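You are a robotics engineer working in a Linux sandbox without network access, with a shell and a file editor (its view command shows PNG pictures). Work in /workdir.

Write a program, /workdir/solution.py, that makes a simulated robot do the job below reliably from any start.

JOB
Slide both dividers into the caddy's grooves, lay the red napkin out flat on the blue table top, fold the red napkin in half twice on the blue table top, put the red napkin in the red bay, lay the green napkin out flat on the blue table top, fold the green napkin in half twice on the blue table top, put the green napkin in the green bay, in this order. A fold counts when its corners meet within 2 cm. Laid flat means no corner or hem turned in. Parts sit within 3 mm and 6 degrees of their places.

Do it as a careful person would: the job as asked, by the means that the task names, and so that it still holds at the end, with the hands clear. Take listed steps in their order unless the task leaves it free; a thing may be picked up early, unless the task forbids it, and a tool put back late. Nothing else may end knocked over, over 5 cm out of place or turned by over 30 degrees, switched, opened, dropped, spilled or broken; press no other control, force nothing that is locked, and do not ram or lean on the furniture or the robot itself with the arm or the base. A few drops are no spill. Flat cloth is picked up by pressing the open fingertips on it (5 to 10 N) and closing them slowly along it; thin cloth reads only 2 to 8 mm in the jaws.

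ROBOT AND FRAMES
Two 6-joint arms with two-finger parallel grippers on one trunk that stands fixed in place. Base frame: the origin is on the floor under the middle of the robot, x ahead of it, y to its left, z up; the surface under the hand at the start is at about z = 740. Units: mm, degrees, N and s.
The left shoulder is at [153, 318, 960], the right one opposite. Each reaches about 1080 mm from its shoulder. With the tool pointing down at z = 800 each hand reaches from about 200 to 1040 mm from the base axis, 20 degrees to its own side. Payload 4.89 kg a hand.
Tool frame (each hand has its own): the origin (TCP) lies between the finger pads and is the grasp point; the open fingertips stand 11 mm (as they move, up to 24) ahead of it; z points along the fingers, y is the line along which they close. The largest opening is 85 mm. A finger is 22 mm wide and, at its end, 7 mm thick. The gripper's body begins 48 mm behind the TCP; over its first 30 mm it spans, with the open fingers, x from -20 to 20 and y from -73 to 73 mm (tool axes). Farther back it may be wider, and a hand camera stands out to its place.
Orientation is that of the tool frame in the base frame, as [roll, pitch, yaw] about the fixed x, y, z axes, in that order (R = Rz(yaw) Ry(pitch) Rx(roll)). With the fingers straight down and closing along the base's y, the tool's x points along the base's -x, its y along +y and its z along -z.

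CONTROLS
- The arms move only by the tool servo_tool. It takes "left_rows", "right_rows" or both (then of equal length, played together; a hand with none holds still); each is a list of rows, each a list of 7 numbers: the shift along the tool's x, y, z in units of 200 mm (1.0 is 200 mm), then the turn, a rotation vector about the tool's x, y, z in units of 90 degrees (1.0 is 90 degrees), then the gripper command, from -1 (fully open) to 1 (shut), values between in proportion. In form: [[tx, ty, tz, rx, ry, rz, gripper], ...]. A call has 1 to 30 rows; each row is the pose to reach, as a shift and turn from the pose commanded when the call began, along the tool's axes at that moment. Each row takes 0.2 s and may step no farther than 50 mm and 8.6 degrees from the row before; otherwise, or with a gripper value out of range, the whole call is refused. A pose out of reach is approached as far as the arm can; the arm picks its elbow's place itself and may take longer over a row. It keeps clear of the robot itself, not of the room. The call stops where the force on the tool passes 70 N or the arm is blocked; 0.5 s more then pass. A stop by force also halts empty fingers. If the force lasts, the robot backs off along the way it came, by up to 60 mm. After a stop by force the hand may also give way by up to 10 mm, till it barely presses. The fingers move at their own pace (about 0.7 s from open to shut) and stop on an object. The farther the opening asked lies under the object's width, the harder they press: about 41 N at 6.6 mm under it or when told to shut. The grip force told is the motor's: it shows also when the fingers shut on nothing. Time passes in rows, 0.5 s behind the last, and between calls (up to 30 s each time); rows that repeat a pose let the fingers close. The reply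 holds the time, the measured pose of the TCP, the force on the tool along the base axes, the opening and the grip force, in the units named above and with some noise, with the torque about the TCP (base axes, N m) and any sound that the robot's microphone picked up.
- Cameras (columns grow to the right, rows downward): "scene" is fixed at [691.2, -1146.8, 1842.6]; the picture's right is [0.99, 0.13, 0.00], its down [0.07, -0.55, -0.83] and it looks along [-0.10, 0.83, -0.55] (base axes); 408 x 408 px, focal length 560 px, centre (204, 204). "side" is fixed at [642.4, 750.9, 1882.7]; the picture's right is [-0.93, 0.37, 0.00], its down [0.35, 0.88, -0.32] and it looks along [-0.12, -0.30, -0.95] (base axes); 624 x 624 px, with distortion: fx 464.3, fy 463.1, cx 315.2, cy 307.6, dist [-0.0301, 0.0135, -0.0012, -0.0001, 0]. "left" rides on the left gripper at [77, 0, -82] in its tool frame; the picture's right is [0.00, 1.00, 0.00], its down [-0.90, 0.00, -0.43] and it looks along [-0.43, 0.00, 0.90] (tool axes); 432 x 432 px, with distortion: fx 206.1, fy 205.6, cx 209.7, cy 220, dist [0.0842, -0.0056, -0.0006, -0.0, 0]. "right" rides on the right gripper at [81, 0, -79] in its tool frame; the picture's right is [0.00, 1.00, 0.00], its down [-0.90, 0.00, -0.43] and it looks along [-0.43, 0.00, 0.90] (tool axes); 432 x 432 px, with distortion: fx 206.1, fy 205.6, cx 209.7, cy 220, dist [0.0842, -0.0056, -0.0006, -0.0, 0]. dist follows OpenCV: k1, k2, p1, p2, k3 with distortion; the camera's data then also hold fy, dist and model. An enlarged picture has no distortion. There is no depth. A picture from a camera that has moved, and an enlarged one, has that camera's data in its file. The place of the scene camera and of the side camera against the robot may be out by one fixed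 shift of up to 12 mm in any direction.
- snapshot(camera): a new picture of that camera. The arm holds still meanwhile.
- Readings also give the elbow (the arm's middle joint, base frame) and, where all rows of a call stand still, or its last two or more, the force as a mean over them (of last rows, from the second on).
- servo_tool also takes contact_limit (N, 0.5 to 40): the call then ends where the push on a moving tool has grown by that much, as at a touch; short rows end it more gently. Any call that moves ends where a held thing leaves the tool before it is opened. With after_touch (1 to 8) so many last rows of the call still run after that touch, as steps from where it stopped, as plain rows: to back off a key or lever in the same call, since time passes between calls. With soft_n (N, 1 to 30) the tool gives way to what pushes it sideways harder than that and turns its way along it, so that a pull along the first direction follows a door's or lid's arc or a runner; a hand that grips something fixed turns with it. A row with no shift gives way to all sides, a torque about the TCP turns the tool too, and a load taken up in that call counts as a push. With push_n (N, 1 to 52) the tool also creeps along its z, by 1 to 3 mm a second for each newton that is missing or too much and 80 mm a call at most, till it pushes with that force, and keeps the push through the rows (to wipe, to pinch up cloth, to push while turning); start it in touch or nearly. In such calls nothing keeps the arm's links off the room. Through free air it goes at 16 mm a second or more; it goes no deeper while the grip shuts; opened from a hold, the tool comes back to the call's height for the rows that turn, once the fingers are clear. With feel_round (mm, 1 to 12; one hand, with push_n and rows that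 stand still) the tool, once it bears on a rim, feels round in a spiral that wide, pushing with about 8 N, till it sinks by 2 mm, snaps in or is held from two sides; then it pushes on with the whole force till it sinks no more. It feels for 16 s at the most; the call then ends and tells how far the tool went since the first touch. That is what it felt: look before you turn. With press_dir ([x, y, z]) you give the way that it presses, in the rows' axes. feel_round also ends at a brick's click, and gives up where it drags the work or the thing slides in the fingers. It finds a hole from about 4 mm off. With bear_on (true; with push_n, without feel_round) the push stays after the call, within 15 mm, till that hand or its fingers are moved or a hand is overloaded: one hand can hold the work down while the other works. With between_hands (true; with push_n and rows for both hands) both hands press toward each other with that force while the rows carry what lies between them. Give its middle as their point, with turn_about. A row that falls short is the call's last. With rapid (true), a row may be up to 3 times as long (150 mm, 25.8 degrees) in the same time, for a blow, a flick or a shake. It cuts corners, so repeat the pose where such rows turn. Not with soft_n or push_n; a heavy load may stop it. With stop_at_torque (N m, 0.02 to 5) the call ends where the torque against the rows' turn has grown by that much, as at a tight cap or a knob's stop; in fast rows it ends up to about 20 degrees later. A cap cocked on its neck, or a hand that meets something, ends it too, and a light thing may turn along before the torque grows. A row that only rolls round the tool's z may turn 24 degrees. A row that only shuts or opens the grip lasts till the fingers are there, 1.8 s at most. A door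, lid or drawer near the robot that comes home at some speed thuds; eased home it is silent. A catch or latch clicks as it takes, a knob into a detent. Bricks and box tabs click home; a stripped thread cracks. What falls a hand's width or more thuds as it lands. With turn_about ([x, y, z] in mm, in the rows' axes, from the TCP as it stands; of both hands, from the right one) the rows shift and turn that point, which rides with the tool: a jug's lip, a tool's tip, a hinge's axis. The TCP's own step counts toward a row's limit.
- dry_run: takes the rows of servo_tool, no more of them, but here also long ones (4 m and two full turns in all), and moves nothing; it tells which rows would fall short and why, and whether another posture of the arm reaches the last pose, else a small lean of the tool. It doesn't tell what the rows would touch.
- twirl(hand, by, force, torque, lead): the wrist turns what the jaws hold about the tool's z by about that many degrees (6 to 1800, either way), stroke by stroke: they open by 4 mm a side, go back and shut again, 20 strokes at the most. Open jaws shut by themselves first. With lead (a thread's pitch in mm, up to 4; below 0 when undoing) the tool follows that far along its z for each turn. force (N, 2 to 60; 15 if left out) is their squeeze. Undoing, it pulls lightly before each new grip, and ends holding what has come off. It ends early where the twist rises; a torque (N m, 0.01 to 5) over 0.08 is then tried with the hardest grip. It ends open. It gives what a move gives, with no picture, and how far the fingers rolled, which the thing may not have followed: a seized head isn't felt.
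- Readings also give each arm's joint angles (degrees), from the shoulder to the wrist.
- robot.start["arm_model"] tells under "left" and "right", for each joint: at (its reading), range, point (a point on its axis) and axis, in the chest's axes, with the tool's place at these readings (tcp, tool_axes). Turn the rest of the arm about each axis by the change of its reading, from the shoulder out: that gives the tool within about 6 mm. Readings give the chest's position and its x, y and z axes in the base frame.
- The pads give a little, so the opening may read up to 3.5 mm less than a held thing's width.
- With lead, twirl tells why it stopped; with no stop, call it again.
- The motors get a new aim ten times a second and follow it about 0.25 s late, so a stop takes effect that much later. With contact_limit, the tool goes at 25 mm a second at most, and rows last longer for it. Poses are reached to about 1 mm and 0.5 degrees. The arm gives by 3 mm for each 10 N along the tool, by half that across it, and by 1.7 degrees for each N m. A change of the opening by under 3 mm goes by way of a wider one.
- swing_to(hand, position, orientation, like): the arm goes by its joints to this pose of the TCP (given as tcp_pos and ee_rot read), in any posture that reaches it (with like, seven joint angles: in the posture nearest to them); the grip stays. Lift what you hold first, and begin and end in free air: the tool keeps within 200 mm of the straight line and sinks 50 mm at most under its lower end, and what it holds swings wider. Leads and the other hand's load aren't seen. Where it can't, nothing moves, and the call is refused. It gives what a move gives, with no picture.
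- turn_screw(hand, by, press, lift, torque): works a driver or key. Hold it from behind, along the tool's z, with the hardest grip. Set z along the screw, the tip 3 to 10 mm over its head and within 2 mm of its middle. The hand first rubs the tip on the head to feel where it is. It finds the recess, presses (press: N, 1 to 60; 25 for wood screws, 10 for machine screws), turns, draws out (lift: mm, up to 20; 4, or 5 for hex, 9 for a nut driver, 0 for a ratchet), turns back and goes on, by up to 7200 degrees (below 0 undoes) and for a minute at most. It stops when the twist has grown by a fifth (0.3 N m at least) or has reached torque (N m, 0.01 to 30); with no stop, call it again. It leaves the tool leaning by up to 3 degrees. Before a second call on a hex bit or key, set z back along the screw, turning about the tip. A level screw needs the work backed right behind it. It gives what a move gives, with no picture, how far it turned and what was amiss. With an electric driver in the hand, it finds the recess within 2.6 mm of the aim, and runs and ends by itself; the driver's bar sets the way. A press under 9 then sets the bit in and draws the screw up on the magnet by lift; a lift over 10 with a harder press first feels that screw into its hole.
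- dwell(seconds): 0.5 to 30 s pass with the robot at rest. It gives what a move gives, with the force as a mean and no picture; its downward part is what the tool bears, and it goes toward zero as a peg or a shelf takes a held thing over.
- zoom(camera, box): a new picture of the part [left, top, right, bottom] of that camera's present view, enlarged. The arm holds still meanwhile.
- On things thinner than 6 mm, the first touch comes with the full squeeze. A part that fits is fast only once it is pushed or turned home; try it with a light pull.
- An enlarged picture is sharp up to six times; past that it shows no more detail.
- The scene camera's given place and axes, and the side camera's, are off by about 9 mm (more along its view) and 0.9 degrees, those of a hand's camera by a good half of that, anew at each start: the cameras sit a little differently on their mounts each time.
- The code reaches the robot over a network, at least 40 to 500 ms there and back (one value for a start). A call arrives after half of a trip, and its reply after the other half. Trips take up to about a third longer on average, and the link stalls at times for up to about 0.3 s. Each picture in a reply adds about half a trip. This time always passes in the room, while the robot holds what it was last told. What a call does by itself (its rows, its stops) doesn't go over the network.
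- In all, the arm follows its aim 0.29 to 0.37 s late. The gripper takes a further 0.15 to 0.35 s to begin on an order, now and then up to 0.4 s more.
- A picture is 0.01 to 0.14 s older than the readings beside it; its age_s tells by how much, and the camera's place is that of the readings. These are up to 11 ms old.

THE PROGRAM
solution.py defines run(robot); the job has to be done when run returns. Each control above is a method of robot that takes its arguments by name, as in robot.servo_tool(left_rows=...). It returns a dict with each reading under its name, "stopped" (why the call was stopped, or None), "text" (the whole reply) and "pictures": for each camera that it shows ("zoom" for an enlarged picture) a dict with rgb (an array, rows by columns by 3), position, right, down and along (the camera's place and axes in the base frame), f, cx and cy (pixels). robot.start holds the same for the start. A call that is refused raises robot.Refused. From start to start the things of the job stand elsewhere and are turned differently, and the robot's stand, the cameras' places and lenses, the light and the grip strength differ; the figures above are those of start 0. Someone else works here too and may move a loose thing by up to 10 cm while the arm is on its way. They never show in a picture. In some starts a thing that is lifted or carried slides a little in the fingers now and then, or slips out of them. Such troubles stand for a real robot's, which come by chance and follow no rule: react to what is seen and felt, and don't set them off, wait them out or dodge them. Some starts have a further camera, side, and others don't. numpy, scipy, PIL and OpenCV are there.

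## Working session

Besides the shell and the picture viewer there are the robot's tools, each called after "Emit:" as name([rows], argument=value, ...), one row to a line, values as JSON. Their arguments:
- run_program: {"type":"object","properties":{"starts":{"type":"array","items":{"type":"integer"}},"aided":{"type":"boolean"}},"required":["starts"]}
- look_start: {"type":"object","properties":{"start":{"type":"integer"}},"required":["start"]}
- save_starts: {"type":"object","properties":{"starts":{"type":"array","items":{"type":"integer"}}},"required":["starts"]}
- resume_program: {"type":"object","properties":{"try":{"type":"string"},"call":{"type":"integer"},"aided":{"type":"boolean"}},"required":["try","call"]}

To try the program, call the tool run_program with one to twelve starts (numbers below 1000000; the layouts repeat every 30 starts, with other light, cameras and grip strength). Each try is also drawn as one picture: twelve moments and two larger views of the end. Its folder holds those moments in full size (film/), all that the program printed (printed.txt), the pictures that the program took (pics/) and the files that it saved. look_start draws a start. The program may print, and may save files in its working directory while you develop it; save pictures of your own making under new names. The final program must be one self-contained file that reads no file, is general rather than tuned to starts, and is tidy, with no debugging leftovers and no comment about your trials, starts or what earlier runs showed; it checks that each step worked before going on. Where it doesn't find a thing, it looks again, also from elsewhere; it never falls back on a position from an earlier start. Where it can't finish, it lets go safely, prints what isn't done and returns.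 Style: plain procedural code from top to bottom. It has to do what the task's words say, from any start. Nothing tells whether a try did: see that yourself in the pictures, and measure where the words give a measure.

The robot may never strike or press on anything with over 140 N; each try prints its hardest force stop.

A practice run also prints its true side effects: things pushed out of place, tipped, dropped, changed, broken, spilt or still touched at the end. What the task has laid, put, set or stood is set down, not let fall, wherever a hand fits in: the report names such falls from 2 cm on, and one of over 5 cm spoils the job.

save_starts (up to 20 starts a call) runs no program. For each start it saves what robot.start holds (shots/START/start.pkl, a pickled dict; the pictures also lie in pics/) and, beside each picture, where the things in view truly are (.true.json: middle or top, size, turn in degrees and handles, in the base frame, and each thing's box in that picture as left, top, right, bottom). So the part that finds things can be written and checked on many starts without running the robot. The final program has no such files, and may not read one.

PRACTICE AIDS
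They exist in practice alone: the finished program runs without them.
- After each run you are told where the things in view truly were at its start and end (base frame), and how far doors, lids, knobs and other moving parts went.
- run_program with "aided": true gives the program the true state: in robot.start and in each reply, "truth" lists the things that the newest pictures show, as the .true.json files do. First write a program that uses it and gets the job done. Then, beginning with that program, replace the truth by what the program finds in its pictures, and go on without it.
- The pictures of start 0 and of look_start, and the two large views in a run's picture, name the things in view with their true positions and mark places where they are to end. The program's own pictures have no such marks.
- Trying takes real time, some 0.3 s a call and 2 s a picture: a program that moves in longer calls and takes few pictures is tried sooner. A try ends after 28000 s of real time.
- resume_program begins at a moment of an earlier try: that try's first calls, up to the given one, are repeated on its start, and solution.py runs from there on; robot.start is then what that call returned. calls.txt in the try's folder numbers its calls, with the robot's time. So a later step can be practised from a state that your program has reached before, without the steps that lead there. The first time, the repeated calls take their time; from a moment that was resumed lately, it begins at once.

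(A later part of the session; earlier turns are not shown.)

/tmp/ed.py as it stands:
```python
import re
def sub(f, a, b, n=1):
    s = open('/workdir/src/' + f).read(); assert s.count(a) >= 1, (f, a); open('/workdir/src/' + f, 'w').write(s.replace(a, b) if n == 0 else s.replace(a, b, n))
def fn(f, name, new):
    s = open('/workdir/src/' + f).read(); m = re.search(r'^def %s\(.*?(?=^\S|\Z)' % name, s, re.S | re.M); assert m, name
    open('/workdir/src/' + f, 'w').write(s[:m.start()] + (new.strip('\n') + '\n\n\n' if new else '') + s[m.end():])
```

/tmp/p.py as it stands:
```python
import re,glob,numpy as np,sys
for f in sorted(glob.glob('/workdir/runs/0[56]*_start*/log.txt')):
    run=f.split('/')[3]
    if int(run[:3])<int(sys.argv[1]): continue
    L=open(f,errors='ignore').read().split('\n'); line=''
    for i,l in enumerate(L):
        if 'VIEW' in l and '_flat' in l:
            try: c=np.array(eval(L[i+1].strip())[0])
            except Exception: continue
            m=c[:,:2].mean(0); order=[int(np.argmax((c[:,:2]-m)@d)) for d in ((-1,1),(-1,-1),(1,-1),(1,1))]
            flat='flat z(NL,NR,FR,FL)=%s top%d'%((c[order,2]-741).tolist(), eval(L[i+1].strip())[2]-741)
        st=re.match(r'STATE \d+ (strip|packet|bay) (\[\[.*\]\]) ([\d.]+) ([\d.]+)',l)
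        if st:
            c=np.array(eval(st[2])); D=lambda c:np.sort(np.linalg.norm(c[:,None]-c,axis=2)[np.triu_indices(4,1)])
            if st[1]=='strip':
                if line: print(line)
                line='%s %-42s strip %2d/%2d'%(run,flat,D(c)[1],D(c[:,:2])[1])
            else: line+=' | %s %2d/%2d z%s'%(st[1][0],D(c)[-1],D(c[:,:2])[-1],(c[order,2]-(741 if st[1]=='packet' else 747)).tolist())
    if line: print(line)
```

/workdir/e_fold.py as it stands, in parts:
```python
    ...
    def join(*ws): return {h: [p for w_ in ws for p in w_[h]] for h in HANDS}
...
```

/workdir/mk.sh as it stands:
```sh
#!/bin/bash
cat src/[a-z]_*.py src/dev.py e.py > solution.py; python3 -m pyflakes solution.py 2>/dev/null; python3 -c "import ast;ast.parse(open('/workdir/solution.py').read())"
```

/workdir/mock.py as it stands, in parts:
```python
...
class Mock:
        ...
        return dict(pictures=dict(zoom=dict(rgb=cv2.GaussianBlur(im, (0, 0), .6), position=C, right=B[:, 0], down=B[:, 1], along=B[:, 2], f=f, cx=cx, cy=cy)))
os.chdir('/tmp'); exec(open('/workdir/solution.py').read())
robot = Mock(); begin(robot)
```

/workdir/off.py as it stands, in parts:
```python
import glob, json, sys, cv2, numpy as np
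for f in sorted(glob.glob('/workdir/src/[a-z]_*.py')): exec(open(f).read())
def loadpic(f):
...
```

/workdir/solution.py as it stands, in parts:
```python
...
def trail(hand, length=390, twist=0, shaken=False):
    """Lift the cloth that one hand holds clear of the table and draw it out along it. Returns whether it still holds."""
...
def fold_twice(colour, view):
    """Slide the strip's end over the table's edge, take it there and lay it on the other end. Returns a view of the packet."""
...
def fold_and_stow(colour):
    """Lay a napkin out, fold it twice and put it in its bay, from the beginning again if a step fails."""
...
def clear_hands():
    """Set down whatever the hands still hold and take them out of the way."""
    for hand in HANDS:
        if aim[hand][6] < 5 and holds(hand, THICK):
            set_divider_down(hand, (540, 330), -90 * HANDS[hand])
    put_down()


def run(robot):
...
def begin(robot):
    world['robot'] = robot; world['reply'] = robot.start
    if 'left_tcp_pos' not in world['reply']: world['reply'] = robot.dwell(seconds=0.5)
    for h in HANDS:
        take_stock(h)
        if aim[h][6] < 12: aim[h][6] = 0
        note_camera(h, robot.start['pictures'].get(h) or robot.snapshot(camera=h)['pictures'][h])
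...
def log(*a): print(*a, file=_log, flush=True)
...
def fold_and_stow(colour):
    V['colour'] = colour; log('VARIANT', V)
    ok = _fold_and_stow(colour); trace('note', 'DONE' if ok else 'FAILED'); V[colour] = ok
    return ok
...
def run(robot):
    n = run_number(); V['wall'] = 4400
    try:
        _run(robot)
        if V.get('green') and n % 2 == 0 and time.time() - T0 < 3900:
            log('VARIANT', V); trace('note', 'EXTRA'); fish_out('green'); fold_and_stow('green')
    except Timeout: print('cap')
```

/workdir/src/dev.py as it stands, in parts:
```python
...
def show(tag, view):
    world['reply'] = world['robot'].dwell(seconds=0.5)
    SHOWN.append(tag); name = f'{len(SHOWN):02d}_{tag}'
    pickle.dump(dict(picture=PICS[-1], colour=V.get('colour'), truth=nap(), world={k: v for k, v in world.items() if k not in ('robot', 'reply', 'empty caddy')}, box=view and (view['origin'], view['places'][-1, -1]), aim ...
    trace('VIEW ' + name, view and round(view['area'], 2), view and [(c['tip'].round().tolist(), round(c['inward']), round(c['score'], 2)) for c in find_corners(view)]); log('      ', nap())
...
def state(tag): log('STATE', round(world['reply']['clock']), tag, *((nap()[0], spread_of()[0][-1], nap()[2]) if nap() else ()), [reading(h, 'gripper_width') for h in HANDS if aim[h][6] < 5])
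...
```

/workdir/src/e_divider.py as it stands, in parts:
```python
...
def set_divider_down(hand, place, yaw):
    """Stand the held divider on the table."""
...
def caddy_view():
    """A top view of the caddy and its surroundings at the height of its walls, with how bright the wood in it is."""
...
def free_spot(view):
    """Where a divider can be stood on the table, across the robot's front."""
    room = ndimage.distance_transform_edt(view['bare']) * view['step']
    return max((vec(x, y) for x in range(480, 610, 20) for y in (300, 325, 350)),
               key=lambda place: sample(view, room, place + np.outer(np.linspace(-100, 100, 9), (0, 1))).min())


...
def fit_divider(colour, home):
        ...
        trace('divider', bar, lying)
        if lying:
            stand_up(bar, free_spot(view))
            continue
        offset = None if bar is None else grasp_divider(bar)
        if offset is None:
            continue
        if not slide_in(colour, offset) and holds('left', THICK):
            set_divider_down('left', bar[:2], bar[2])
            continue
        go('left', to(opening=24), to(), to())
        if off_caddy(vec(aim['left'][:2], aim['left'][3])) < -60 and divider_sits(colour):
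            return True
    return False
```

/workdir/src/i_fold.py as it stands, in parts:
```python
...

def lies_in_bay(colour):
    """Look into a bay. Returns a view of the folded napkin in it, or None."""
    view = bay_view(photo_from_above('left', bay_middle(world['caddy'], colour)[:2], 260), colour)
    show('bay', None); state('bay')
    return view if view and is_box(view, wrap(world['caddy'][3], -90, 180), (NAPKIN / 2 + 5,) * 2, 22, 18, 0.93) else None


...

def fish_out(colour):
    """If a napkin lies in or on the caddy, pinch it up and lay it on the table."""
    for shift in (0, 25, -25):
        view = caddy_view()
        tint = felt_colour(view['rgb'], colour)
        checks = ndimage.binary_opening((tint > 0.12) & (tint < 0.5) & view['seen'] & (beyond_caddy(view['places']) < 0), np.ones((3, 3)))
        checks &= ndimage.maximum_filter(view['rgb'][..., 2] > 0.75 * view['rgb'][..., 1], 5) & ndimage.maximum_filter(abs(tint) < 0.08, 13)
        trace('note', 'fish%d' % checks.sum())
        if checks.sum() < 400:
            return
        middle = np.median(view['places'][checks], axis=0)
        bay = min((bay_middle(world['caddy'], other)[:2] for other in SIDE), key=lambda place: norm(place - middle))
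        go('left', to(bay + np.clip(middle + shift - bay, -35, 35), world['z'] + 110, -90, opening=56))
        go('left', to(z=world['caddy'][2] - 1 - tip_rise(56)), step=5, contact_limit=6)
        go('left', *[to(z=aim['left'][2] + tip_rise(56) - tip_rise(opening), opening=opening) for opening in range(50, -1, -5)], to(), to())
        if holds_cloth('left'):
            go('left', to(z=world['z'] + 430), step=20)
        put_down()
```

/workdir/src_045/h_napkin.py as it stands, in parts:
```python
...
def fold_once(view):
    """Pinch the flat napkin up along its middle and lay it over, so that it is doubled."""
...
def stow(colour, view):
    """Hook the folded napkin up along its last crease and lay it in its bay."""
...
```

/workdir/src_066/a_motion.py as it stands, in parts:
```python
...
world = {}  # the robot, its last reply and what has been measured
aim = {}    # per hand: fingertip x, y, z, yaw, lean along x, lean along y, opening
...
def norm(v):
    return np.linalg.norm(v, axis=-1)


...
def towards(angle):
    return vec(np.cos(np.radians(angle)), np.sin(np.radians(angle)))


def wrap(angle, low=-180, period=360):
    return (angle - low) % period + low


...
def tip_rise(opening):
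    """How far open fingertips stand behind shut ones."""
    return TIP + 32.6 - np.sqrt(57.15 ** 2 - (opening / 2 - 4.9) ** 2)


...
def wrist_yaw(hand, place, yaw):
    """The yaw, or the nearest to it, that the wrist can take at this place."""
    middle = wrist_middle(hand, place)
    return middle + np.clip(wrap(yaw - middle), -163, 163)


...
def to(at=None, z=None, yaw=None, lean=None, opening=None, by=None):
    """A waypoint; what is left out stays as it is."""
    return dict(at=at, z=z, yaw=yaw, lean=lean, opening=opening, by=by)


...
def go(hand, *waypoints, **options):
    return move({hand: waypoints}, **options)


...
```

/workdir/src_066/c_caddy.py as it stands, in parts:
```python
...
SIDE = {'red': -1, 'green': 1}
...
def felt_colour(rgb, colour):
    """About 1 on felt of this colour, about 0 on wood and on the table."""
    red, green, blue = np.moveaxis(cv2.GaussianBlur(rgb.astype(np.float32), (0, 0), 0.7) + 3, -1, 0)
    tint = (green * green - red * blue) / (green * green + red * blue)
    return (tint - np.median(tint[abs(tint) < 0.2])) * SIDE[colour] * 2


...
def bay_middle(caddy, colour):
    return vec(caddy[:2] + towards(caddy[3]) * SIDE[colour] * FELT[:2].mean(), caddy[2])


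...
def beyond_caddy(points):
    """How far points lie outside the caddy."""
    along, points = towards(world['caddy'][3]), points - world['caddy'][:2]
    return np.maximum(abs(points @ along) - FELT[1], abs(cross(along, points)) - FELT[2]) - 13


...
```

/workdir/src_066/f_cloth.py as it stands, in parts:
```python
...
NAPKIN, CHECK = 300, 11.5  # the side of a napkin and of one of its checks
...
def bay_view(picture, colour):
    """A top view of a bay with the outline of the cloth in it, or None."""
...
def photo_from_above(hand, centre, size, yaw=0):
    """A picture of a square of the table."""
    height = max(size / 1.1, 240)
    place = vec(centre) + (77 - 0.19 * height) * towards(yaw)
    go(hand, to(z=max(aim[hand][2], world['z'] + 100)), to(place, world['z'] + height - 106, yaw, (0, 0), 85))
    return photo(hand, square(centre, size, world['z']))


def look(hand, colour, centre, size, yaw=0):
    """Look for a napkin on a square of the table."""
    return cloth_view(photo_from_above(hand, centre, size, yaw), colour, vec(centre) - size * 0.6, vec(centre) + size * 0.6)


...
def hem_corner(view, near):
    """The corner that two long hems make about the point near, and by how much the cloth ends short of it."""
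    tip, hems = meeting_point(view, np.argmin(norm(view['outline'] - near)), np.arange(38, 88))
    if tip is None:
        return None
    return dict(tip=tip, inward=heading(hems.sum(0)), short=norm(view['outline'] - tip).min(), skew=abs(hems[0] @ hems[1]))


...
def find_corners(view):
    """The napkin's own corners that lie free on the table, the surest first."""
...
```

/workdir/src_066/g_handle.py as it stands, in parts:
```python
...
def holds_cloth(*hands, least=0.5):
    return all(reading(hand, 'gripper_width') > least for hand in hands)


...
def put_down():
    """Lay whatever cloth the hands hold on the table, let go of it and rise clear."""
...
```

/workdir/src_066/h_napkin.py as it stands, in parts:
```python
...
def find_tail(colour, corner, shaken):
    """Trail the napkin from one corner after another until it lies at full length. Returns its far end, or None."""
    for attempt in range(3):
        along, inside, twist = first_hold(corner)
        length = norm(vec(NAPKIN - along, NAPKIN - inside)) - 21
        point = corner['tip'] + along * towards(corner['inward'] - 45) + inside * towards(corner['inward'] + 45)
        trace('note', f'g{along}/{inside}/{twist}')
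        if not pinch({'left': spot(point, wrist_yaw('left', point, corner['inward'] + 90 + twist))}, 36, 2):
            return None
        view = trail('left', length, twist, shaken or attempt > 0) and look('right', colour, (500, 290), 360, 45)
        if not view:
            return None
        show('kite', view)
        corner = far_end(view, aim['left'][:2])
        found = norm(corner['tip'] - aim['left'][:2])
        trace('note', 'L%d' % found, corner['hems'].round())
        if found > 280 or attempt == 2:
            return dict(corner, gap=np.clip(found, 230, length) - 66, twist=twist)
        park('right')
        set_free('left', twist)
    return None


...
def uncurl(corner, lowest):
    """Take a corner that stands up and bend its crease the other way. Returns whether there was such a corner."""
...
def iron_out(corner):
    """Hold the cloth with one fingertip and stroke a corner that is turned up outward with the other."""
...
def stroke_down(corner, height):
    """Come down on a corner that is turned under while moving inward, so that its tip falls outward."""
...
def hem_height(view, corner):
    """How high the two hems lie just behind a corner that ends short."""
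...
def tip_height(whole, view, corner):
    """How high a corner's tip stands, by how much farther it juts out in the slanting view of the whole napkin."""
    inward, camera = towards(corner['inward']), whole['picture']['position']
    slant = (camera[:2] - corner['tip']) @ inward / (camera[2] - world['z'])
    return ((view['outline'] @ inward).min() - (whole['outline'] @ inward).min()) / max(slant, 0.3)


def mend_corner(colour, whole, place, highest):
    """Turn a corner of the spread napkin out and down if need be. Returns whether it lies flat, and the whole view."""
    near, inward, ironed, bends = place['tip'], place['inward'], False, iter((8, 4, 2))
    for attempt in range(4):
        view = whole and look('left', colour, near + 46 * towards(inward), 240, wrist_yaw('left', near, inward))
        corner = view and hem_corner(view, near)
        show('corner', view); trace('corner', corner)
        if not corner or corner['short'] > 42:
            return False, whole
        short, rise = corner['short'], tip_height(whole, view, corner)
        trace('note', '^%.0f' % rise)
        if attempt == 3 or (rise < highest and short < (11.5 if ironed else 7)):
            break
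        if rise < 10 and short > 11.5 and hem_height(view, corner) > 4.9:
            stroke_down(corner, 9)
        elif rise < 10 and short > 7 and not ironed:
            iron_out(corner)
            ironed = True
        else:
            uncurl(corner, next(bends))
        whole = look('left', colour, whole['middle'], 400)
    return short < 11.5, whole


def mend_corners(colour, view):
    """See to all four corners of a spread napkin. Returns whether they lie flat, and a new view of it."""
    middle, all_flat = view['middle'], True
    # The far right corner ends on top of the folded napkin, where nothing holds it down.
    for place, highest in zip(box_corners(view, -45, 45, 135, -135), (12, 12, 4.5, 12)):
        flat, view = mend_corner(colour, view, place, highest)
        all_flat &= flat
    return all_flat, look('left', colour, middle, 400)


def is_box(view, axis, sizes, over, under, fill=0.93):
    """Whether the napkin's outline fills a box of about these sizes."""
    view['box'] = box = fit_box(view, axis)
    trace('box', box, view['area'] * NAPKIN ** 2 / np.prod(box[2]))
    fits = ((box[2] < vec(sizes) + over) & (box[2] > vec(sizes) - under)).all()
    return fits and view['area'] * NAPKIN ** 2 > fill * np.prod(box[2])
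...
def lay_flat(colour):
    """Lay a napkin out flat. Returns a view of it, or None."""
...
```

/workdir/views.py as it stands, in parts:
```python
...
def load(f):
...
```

```bash
cd /workdir && python3 - <<'EOF'
exec(open('/tmp/ed.py').read())
sub('e_divider.py', "            set_divider_down('left', bar[:2], bar[2])\n", "            set_divider_down('left', free_spot(view), -90)\n")
fn('h_napkin.py', 'mend_corner', '''
def lies_out(view, corner):
    """Whether a corner's tip is out in the open. A blunt one that ends short is turned under."""
    sharp = any(other['score'] > 0.82 and norm(other['tip'] - corner['tip']) < 16 for other in find_corners(view))
    return corner['short'] + (0 if sharp else 1.5 + 15 * corner['skew']) < 11.5


def mend_corner(colour, whole, place, highest):
    """Turn a corner of the spread napkin out and down if need be. Returns whether it lies flat, and the whole view."""
    near, inward, ironed, bends = place['tip'], place['inward'], False, iter((8, 4, 2))
    for attempt in range(4):
        view = whole and look('left', colour, near + 46 * towards(inward), 240, wrist_yaw('left', near, inward))
        corner = view and hem_corner(view, near)
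        show('corner', view); trace('corner', corner)
        if not corner or corner['short'] > 42:
            return False, whole
        out, short, rise = lies_out(view, corner), corner['short'], tip_height(whole, view, corner)
        trace('note', '^%.0f' % rise)
        if attempt == 3 or (out and rise < highest and (ironed or short < 7)):
            break
        if rise < 10 and short > 11.5 and hem_height(view, corner) > 4.9:
            stroke_down(corner, 9)
        elif rise < 10 and (short > 7 or not out) and not ironed:
            iron_out(corner)
            ironed = True
        else:
            uncurl(corner, next(bends))
        whole = look('left', colour, whole['middle'], 400)
    return out, whole
''')
fn('i_fold.py', 'fish_out', '''
def cloth_in_caddy(colour):
    """Where a napkin lies in its bay or elsewhere on the caddy, or None."""
    view = look_into_bay(colour)
    if view and view['area'] > 0.06:
        return view['middle']
    view = caddy_view()
    tint = felt_colour(view['rgb'], colour)
    checks = (tint > 0.12) & (tint < 0.5) & view['seen'] & (beyond_caddy(view['places']) < 0)
    checks = ndimage.binary_opening(checks, np.ones((3, 3)))
    checks &= ndimage.maximum_filter(view['rgb'][..., 2] > 0.75 * view['rgb'][..., 1], 5)
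    checks &= ndimage.maximum_filter(abs(tint) < 0.08, 13)
    return np.median(view['places'][checks], axis=0) if checks.sum() > 400 else None


def fish_out(colour):
    """If a napkin lies in or on the caddy, pinch it up and lay it on the table."""
    for shift in (0, 25, -25):
        middle = cloth_in_caddy(colour)
        if middle is None:
            return
        bay = min((bay_middle(world['caddy'], other)[:2] for other in SIDE), key=lambda place: norm(place - middle))
        go('left', to(z=max(aim['left'][2], world['z'] + 110)),
           to(bay + np.clip(middle + shift - bay, -35, 35), world['z'] + 110, -90, opening=56))
        go('left', to(z=world['caddy'][2] - 1 - tip_rise(56)), step=5, contact_limit=6)
        level = aim['left'][2] + tip_rise(56)
        go('left', *[to(z=level - tip_rise(opening), opening=opening) for opening in range(50, -1, -5)], to(), to())
        if holds_cloth('left'):
            go('left', to(z=world['z'] + 430), step=20)
        put_down()
''')
fn('i_fold.py', 'lies_in_bay', '''
def look_into_bay(colour):
    return bay_view(photo_from_above('left', bay_middle(world['caddy'], colour)[:2], 260), colour)


def lies_in_bay(colour):
    """A view of the napkin if it lies folded in its bay, or None."""
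    view = look_into_bay(colour)
    show('bay', None); state('bay')
    return view if view and is_box(view, wrap(world['caddy'][3], -90, 180), (NAPKIN / 2 + 5,) * 2, 22, 18, 0.93) else None
''')
EOF
cat > /tmp/e.py <<'EOF'
import sys; sys.argv=['x']; __name__='m'; exec(open('/workdir/views.py').read())
def trace(*a): pass
R=pickle.load(open('/tmp/corners.pkl','rb')); n=0
for r in R:
    if r['short']>11.5: continue
    sharp=any(k['score']>.82 and norm(k['tip']-r['c']['tip'])<16 for k in r['cs']); out=r['short']+(0 if sharp else 1.5+15*r['skew'])<11.5; n+=1
    if not out or r['tuck']>2.9: print(r['f'][14:-11],out,'short %.1f skew %.2f score %.2f tuck %.1f z %d'%(r['short'],r['skew'],r['score'],r['tuck'],r['z']))
print(n)
EOF
python3 /tmp/e.py; grep -n "hems\|g16/52\|shut\|carried\|STOP" runs/066_start134/log.txt | sed -n '/5[2-7][0-9] \[/p;/STOP 5/p' | cut -c1-200;  grep -n "hems\|g16/52\|shut\|carried\|STOP" runs/066_start141/log.txt | sed -n '/6[1-7][0-9] \[/p;/STOP 6/p' | cut -c1-200; grep -A8 EXTRA runs/066_start140/log.txt >/dev/null; awk '/EXTRA/{f=1} f' runs/066_start140/log.txt | grep "hems\|note g\|shut\|carried\|STOP\|put" | head -30 | cut -c1-200
```

```text
058_start60/13 False short 11.2 skew 0.03 score 0.00 tuck 4.6 z 0
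058_start60/15 False short 8.8 skew 0.11 score 0.00 tuck 4.6 z 0
058_start61/19 False short 10.6 skew 0.09 score 0.00 tuck 2.8 z 8
058_start63/09 False short 11.5 skew 0.07 score 0.00 tuck 7.6 z -1
058_start63/13 False short 10.7 skew 0.09 score 0.00 tuck 0.3 z 0
058_start67/07 False short 10.5 skew 0.01 score 0.00 tuck 5.3 z 0
058_start67/09 True short 8.5 skew 0.04 score 0.00 tuck 3.2 z 0
058_start69/09 False short 10.6 skew 0.00 score 0.81 tuck 0.5 z 17
058_start70/16 False short 9.1 skew 0.07 score 0.00 tuck 2.8 z 0
058_start70/20 False short 10.8 skew 0.12 score 0.00 tuck 3.2 z 0
058_start70/21 True short 5.5 skew 0.12 score 0.80 tuck 3.0 z 0
061_start86/13 False short 9.5 skew 0.03 score 0.00 tuck -0.6 z 13
061_start89/32 False short 9.8 skew 0.22 score 0.66 tuck -1.8 z 3
061_start89/34 False short 5.3 skew 0.34 score 0.00 tuck -1.0 z 2
061_start91/15 False short 7.6 skew 0.19 score 0.80 tuck 0.4 z 0
061_start92/26 False short 10.1 skew 0.06 score 0.00 tuck 1.7 z 7
061_start93/21 False short 11.5 skew 0.02 score 0.00 tuck 2.4 z 9
061_start93/25 False short 11.0 skew 0.11 score 0.67 tuck 4.5 z 10
061_start95/07 False short 8.1 skew 0.31 score 0.00 tuck 0.4 z 1
062_start100/17 False short 11.5 skew 0.02 score 0.67 tuck -1.4 z 18
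062_start100/19 False short 10.4 skew 0.00 score 0.00 tuck -1.5 z 11
062_start107/26 False short 11.4 skew 0.44 score 0.00 tuck 16.5 z 4
065_start123/29 False short 8.8 skew 0.10 score 0.00 tuck 1.5 z 9
065_start124/45 False short 10.8 skew 0.04 score 0.00 tuck 5.8 z 0
065_start125/40 False short 9.8 skew 0.13 score 0.61 tuck 1.7 z 17
065_start127/06 False short 10.5 skew 0.01 score 0.71 tuck 0.4 z 13
066_start133/35 False short 7.4 skew 0.26 score 0.00 tuck 0.3 z -1
066_start133/36 False short 7.4 skew 0.28 score 0.00 tuck 12.0 z 0
066_start133/37 False short 7.8 skew 0.23 score 0.00 tuck 15.6 z 0
066_start133/39 False short 10.4 skew 0.15 score 0.77 tuck 9.2 z 0
066_start134/34 True short 7.9 skew 0.07 score 0.00 tuck 3.0 z 8
066_start138/24 False short 11.2 skew 0.06 score 0.00 tuck 1.7 z 8
374
168:521 [1626] note hems[98. 83.] t0.21/0.32
171:541 [1670] note g16/52/45
172:553 [1707] shut {'left': (3.0, 7.8, 1.7, 37.8)}
174:   STOP 559.2 stopped in row 29 (left hand): the held thing left the tool; the commanded pose is now the measured one | 
175:559 [1755] carried {'left': ([503.0, 341.0, 1143.0], 0.2)}
182:575 [1782] note hems[0. 0.] t0.17/0.25
171:612 [1776] note hems[98. 81.] t0.20/0.35
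174:636 [1834] note g16/52/45
175:652 [1866] shut {'left': (2.9, 5.4, 1.6, 27.8)}
177:   STOP 658.8 stopped in row 29 (left hand): the held thing left the tool; the commanded pose is now the measured one | 
178:659 [1902] carried {'left': ([505.0, 348.0, 1146.0], 0.0)}
998 [3155] put down ['left'] ['left']
1006 [3204] carried {'left': ([410.0, 240.0, 1175.0], 5.8)}
1011 [3244] carried {'left': ([722.0, 541.0, 746.0], 5.8)}
1039 [3346] note hems[ 99. 135.] t0.72/0.67
1039 [3346] note g16/52/45
1052 [3417] shut {'left': (0.6, 3.9, 8.0, 6.0)}
1061 [3474] carried {'left': ([410.0, 240.0, 1141.0], 2.8)}
1066 [3499] carried {'left': ([698.0, 518.0, 746.0], 2.8)}
1070 [3517] put down ['left'] []
1089 [3550] note hems[60. 80.] t0.66/0.55
1089 [3550] note g62/22/0
1105 [3600] shut {'left': (2.4, 5.4, 6.8, 3.1)}
1111 [3634] carried {'left': ([560.0, 380.0, 1140.0], 2.1)}
1121 [3687] carried {'left': ([410.0, 240.0, 1130.0], 2.1)}
1125 [3713] carried {'left': ([690.0, 510.0, 746.0], 2.1)}
1129 [3733] put down ['left'] []
1148 [3764] note hems[ 57. 108.] t0.70/0.57
1148 [3764] note g16/52/45
1161 [3813] shut {'left': (2.2, 8.6, 5.3, 2.4)}
1167 [3845] carried {'left': ([560.0, 380.0, 1151.0], 2.2)}
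1175 [3881] carried {'left': ([410.0, 240.0, 1141.0], 2.2)}
1180 [3899] carried {'left': ([698.0, 518.0, 746.0], 2.2)}
1200 [3993] note g40/40/0
1210 [4028] shut {'left': (1.2, 5.0, 1.9, 20.9)}
1213 [4045] carried {'left': ([560.0, 380.0, 1142.0], 1.9)}
1223 [4072] carried {'left': ([410.0, 240.0, 1132.0], 1.9)}
1227 [4089] carried {'left': ([691.0, 511.0, 746.0], 1.9)}
1241 [4139] shut {'right': (3.5, 7.8, 1.9, 20.7)}
1245 [4158] carried {'left': ([760.0, 449.0, 1000.0], 1.9), 'right': ([760.0, 211.0, 1000.0], 1.9)}
1246 [4161] carried {'left': ([770.0, 449.0, 1000.0], 1.9), 'right': ([770.0, 211.0, 1000.0], 1.9)}
```

```bash
cd /workdir && cat > final.py <<'EOF'
import glob, re, subprocess
HEAD = '''"""Fit two dividers into a caddy, then lay out, fold and stow a red and a green napkin.

Everything is found with the hand cameras, whose mounts are first measured against the caddy's felts.
Each step is checked by a picture, by touch or by the grippers' opening, and is done again if it failed.
Lengths are in mm and angles in degrees, in the robot's base frame.
"""
'''
text = ''.join(open(f).read().rstrip('\n') + '\n\n\n' for f in sorted(glob.glob('/workdir/src/[a-z]_*.py')))
lines = [l for l in text.split('\n') if not re.match(r'\s*(trace\(|show\(|state\(|import traceback)', l)]
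text = HEAD + '\n'.join(lines).rstrip('\n') + '\n'
text = re.sub(r'\n{4,}', '\n\n\n', text)
assert not re.search(r'\b(trace|show|state|log)\(', text.replace('np.log(', '')) and 'V[' not in text
open('/workdir/solution.py', 'w').write(text)
print(subprocess.run('python3 -m pyflakes solution.py', shell=True, capture_output=True, text=True).stdout, len(text.split('\n')), max(map(len, text.split('\n'))))
names = re.findall(r'^def (\w+)', text, re.M) + re.findall(r'^([A-Z_]+) =', text, re.M)
print('unused:', [n for n in names if len(re.findall(r'\b%s\b' % n, text)) < 2])
EOF
python3 final.py; grep -n "^\s*\(trace\|show\|state\)(.*; " src/[a-z]_*.py | cut -c1-150; awk 'length>130{print FILENAME":"NR": "length}' solution.py; grep -n "#" solution.py | grep -v "\-\-\-\-" | cut -c1-170
```

```text
 1737 141
unused: []
src/h_napkin.py:282:        show('corner', view); trace('corner', corner)
src/i_fold.py:25:    show('strip', view); state('strip')
src/i_fold.py:66:        show('along', view); state('along')
src/i_fold.py:118:        show('packet', view); state('packet')
src/i_fold.py:132:        show('edge', view); state('shoved')
src/i_fold.py:167:    show('bay', None); state('bay')
solution.py:826: 133
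solution.py:1092: 132
solution.py:1229: 141
solution.py:1267: 134
solution.py:1321: 137
solution.py:1326: 135
solution.py:1342: 135
solution.py:1571: 136
solution.py:1606: 132
12:HANDS = {'left': 1, 'right': -1}  # with the sign of y on each hand's side
14:TIP = 24.0  # the shut fingertips stand this far ahead of the TCP
16:world = {}  # the robot, its last reply and what has been measured
17:aim = {}    # per hand: fingertip x, y, z, yaw, lean along x, lean along y, opening
18:told = {}   # per hand: the tool pose last commanded
272:FELT = vec(34.4, 217.7, 95.6)  # from the caddy's middle to a felt's near edge, far edge and side edges
273:WALL = 39                # height of the walls over the felt
274:GROOVE = 22.5            # from the caddy's middle to that of a groove
420:AREA = vec(250, -250), vec(1000, 950)  # what is searched in front of the robot
481:GRIP_DEPTH = 26  # of the fingertips under a divider's top
765:NAPKIN, CHECK = 300, 11.5  # the side of a napkin and of one of its checks
1132:LANE = 365  # the napkins are laid out along this line, clear of the caddy
1133:PATIENCE = 2800  # after so many seconds no new attempt at a napkin is begun
1152:    # A hand at the end of its reach leans so that both fingertips stay level.
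1284:    # The hands draw inward as they land, so that the tips that hang from the fingers fall outward.
1315:        # Where the left arm reaches over the right hand, that one leans out of its way.
1416:    # The far right corner ends on top of the folded napkin, where nothing holds it down.
1471:BENCH = 735  # along this line the left hand can lie low beside the table's edge
1568:        # The upper layers go a little beyond the lower ones, since they fall back when laid in the bay.grep: warning: stray \ before -
grep: warning: stray \ before -
grep: warning: stray \ before -
```

```bash
cd /workdir; python3 /tmp/p.py 62 | cut -c1-110 | grep -v "^066"; python3 brief.py 066 | grep -o "U[0-9.]*^[0-9] c[0-9None]* ^[-0-9]*" | tr '\n' ';'
```

```text
062_start96 flat z(NL,NR,FR,FL)=[3, 0, 0, 10] top12    strip  5/ 5 | p 11/ 9 z[1, 7, 7, 0] | b 13/13 z[1, 7, 7
065_start120 flat z(NL,NR,FR,FL)=[0, 2, 1, 2] top11     strip  3/ 3 | p 15/11 z[0, 5, 10, 0] | b 19/18 z[1, 7,
065_start121 flat z(NL,NR,FR,FL)=[15, 0, 4, 0] top15    strip 14/11 | p 12/11 z[9, 10, 16, 9] | b 17/17 z[7, 7
065_start121 flat z(NL,NR,FR,FL)=[8, 0, 2, 7] top13     strip 10/ 6 | p 13/13 z[7, 6, 12, 0] | b 18/17 z[8, 4,
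065_start122 flat z(NL,NR,FR,FL)=[0, 0, 0, 2] top5      strip  2/ 2 | p  4/ 3 z[1, 1, 4, 0] | b  9/ 8 z[1, 2, 
065_start122 flat z(NL,NR,FR,FL)=[0, 6, 3, 0] top7      strip 11/ 8 | p 10/ 6 z[1, 1, 10, 0] | b 11/ 8 z[1, 2,
065_start123 flat z(NL,NR,FR,FL)=[0, 0, 0, 3] top8      strip  5/ 5 | p  7/ 6 z[1, 1, 2, 0] | b 15/ 9 z[7, 12,
065_start123 flat z(NL,NR,FR,FL)=[6, 0, 8, 7] top8      strip 15/12 | p 25/14 z[9, 9, 21, 0] | b 24/18 z[7, 9,
065_start125 flat z(NL,NR,FR,FL)=[5, 3, 0, 0] top11     strip  7/ 4 | p  9/ 9 z[0, 1, 4, 0] | b 14/13 z[2, 2, 
065_start126 flat z(NL,NR,FR,FL)=[0, 9, 0, 3] top9      strip 10/ 6 | p  6/ 5 z[1, 0, 3, 0] | b  5/ 4 z[1, 1, 
065_start126 flat z(NL,NR,FR,FL)=[0, 13, 17, 0] top17   strip 10/ 9 | p 23/11 z[1, 1, 20, 0] | b 27/21 z[1, 4,
065_start127 flat z(NL,NR,FR,FL)=[11, 0, 0, 11] top11   strip 10/ 2 | p 11/11 z[5, 3, 5, 0] | b  8/ 7 z[2, 4, 
065_start128 flat z(NL,NR,FR,FL)=[2, 0, 5, 0] top11     strip  6/ 6 | p 11/ 5 z[6, 16, 13, 6] | b 10/10 z[5, 9
065_start128 flat z(NL,NR,FR,FL)=[8, 6, 0, 0] top20     strip  8/ 7 | p 16/16 z[6, 1, 7, 2] | b 21/21 z[11, 3,
065_start129 flat z(NL,NR,FR,FL)=[9, 1, 1, 0] top12     strip 10/ 6 | p  9/ 9 z[2, 4, 6, 2] | b 16/15 z[2, 3, 
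065_start130 flat z(NL,NR,FR,FL)=[0, 9, 4, 3] top9      strip 13/ 9 | p 11/ 5 z[0, 1, 9, -1] | b  9/ 6 z[1, 1,
065_start130 flat z(NL,NR,FR,FL)=[3, 1, 1, 4] top9      strip  9/ 7 | p 11/ 4 z[0, 7, 11, 0] | b 15/12 z[1, 7,
065_start131 flat z(NL,NR,FR,FL)=[0, 12, 0, 3] top12    strip 17/11 | p  5/ 3 z[0, 1, 4, 0] | b  7/ 6 z[1, 1, 
065_start131 flat z(NL,NR,FR,FL)=[0, 7, 0, 0] top15     strip  9/ 6 | p  9/ 9 z[1, 1, 1, 0] | b 11/11 z[1, 2, 
U2.1^8 c7 ^6;U2.2^8 c8 ^3;U1.8^8 c3 ^-1;U1.5^8 c11 ^4;U1.2^8 c3 ^-2;U0.1^8 c3 ^6;U0.1^4 c2 ^6;U0.0^2 c3 ^6;U0.0^8 c1 ^4;U1.9^8 c6 ^0;
```

```bash
cd /workdir && python3 - <<'EOF'
exec(open('/tmp/ed.py').read())
sub('h_napkin.py','(12, 12, 4.5, 12)','(11, 11, 4.5, 11)')
sub('h_napkin.py',"""        view = trail('left', length, twist, shaken or attempt > 0) and look(""","""        view = trail('left', length, twist, shaken or attempt > 0) and look(""")
EOF
python3 final.py; cp -r src src_067; cp solution.py final_067.py
cat > /tmp/t4.py <<'EOF'
src=open('/workdir/mock.py').read().replace('robot = Mock(); begin(robot)','robot = Mock()')
exec(src); robot.ik=False; robot.held=9
run(robot); print(robot.t)
robot.bars=[]; robot.held=2; colour='red'
robot.polys=[(572,367,3,300,300,colour)]; view=lay_flat(colour); print(bool(view))
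robot.polys=[(548,367,-2,153,303,colour)]; view=fold_once(colour,view); print(bool(view),robot.t)
_look=look
def look(hand,colour,centre,size,yaw=0):
    robot.polys=[(458,718,1,303,153,colour)] if size==360 else [(530,718,1,153,153,colour)]
    return _look(hand,colour,centre,size,yaw)
view=fold_twice(colour,view); print(bool(view), robot.t)
def look(hand,colour,centre,size,yaw=0):
    robot.polys=[(400,735,45,153,153,colour),(463,45,0,153,153,colour)]
    return _look(hand,colour,centre,size,yaw)
robot.held=3.5; print(stow(colour,view), robot.t)
print(cloth_in_caddy('red'),cloth_in_caddy('green')); fish_out('red'); look=_look
robot.polys=[(572,367,30,200,120,colour)]; world['reply']['clock']=robot.t=2700; print(fold_and_stow('red'),robot.t); clear_hands()
EOF
timeout 550 python3 /tmp/t4.py
```

```text
 1737 141
unused: []
Done: find the table and the caddy
Not done: slide a divider into the groove beside the red bay
Not done: slide a divider into the groove beside the green bay
Not done: lay out, fold and stow the red napkin
Not done: lay out, fold and stow the green napkin
454.2999999999993
True
True 516.4999999999991
True 567.099999999999
True 639.2999999999989
[461.11703223  44.69356621] None
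False 2906.6000000000013
```

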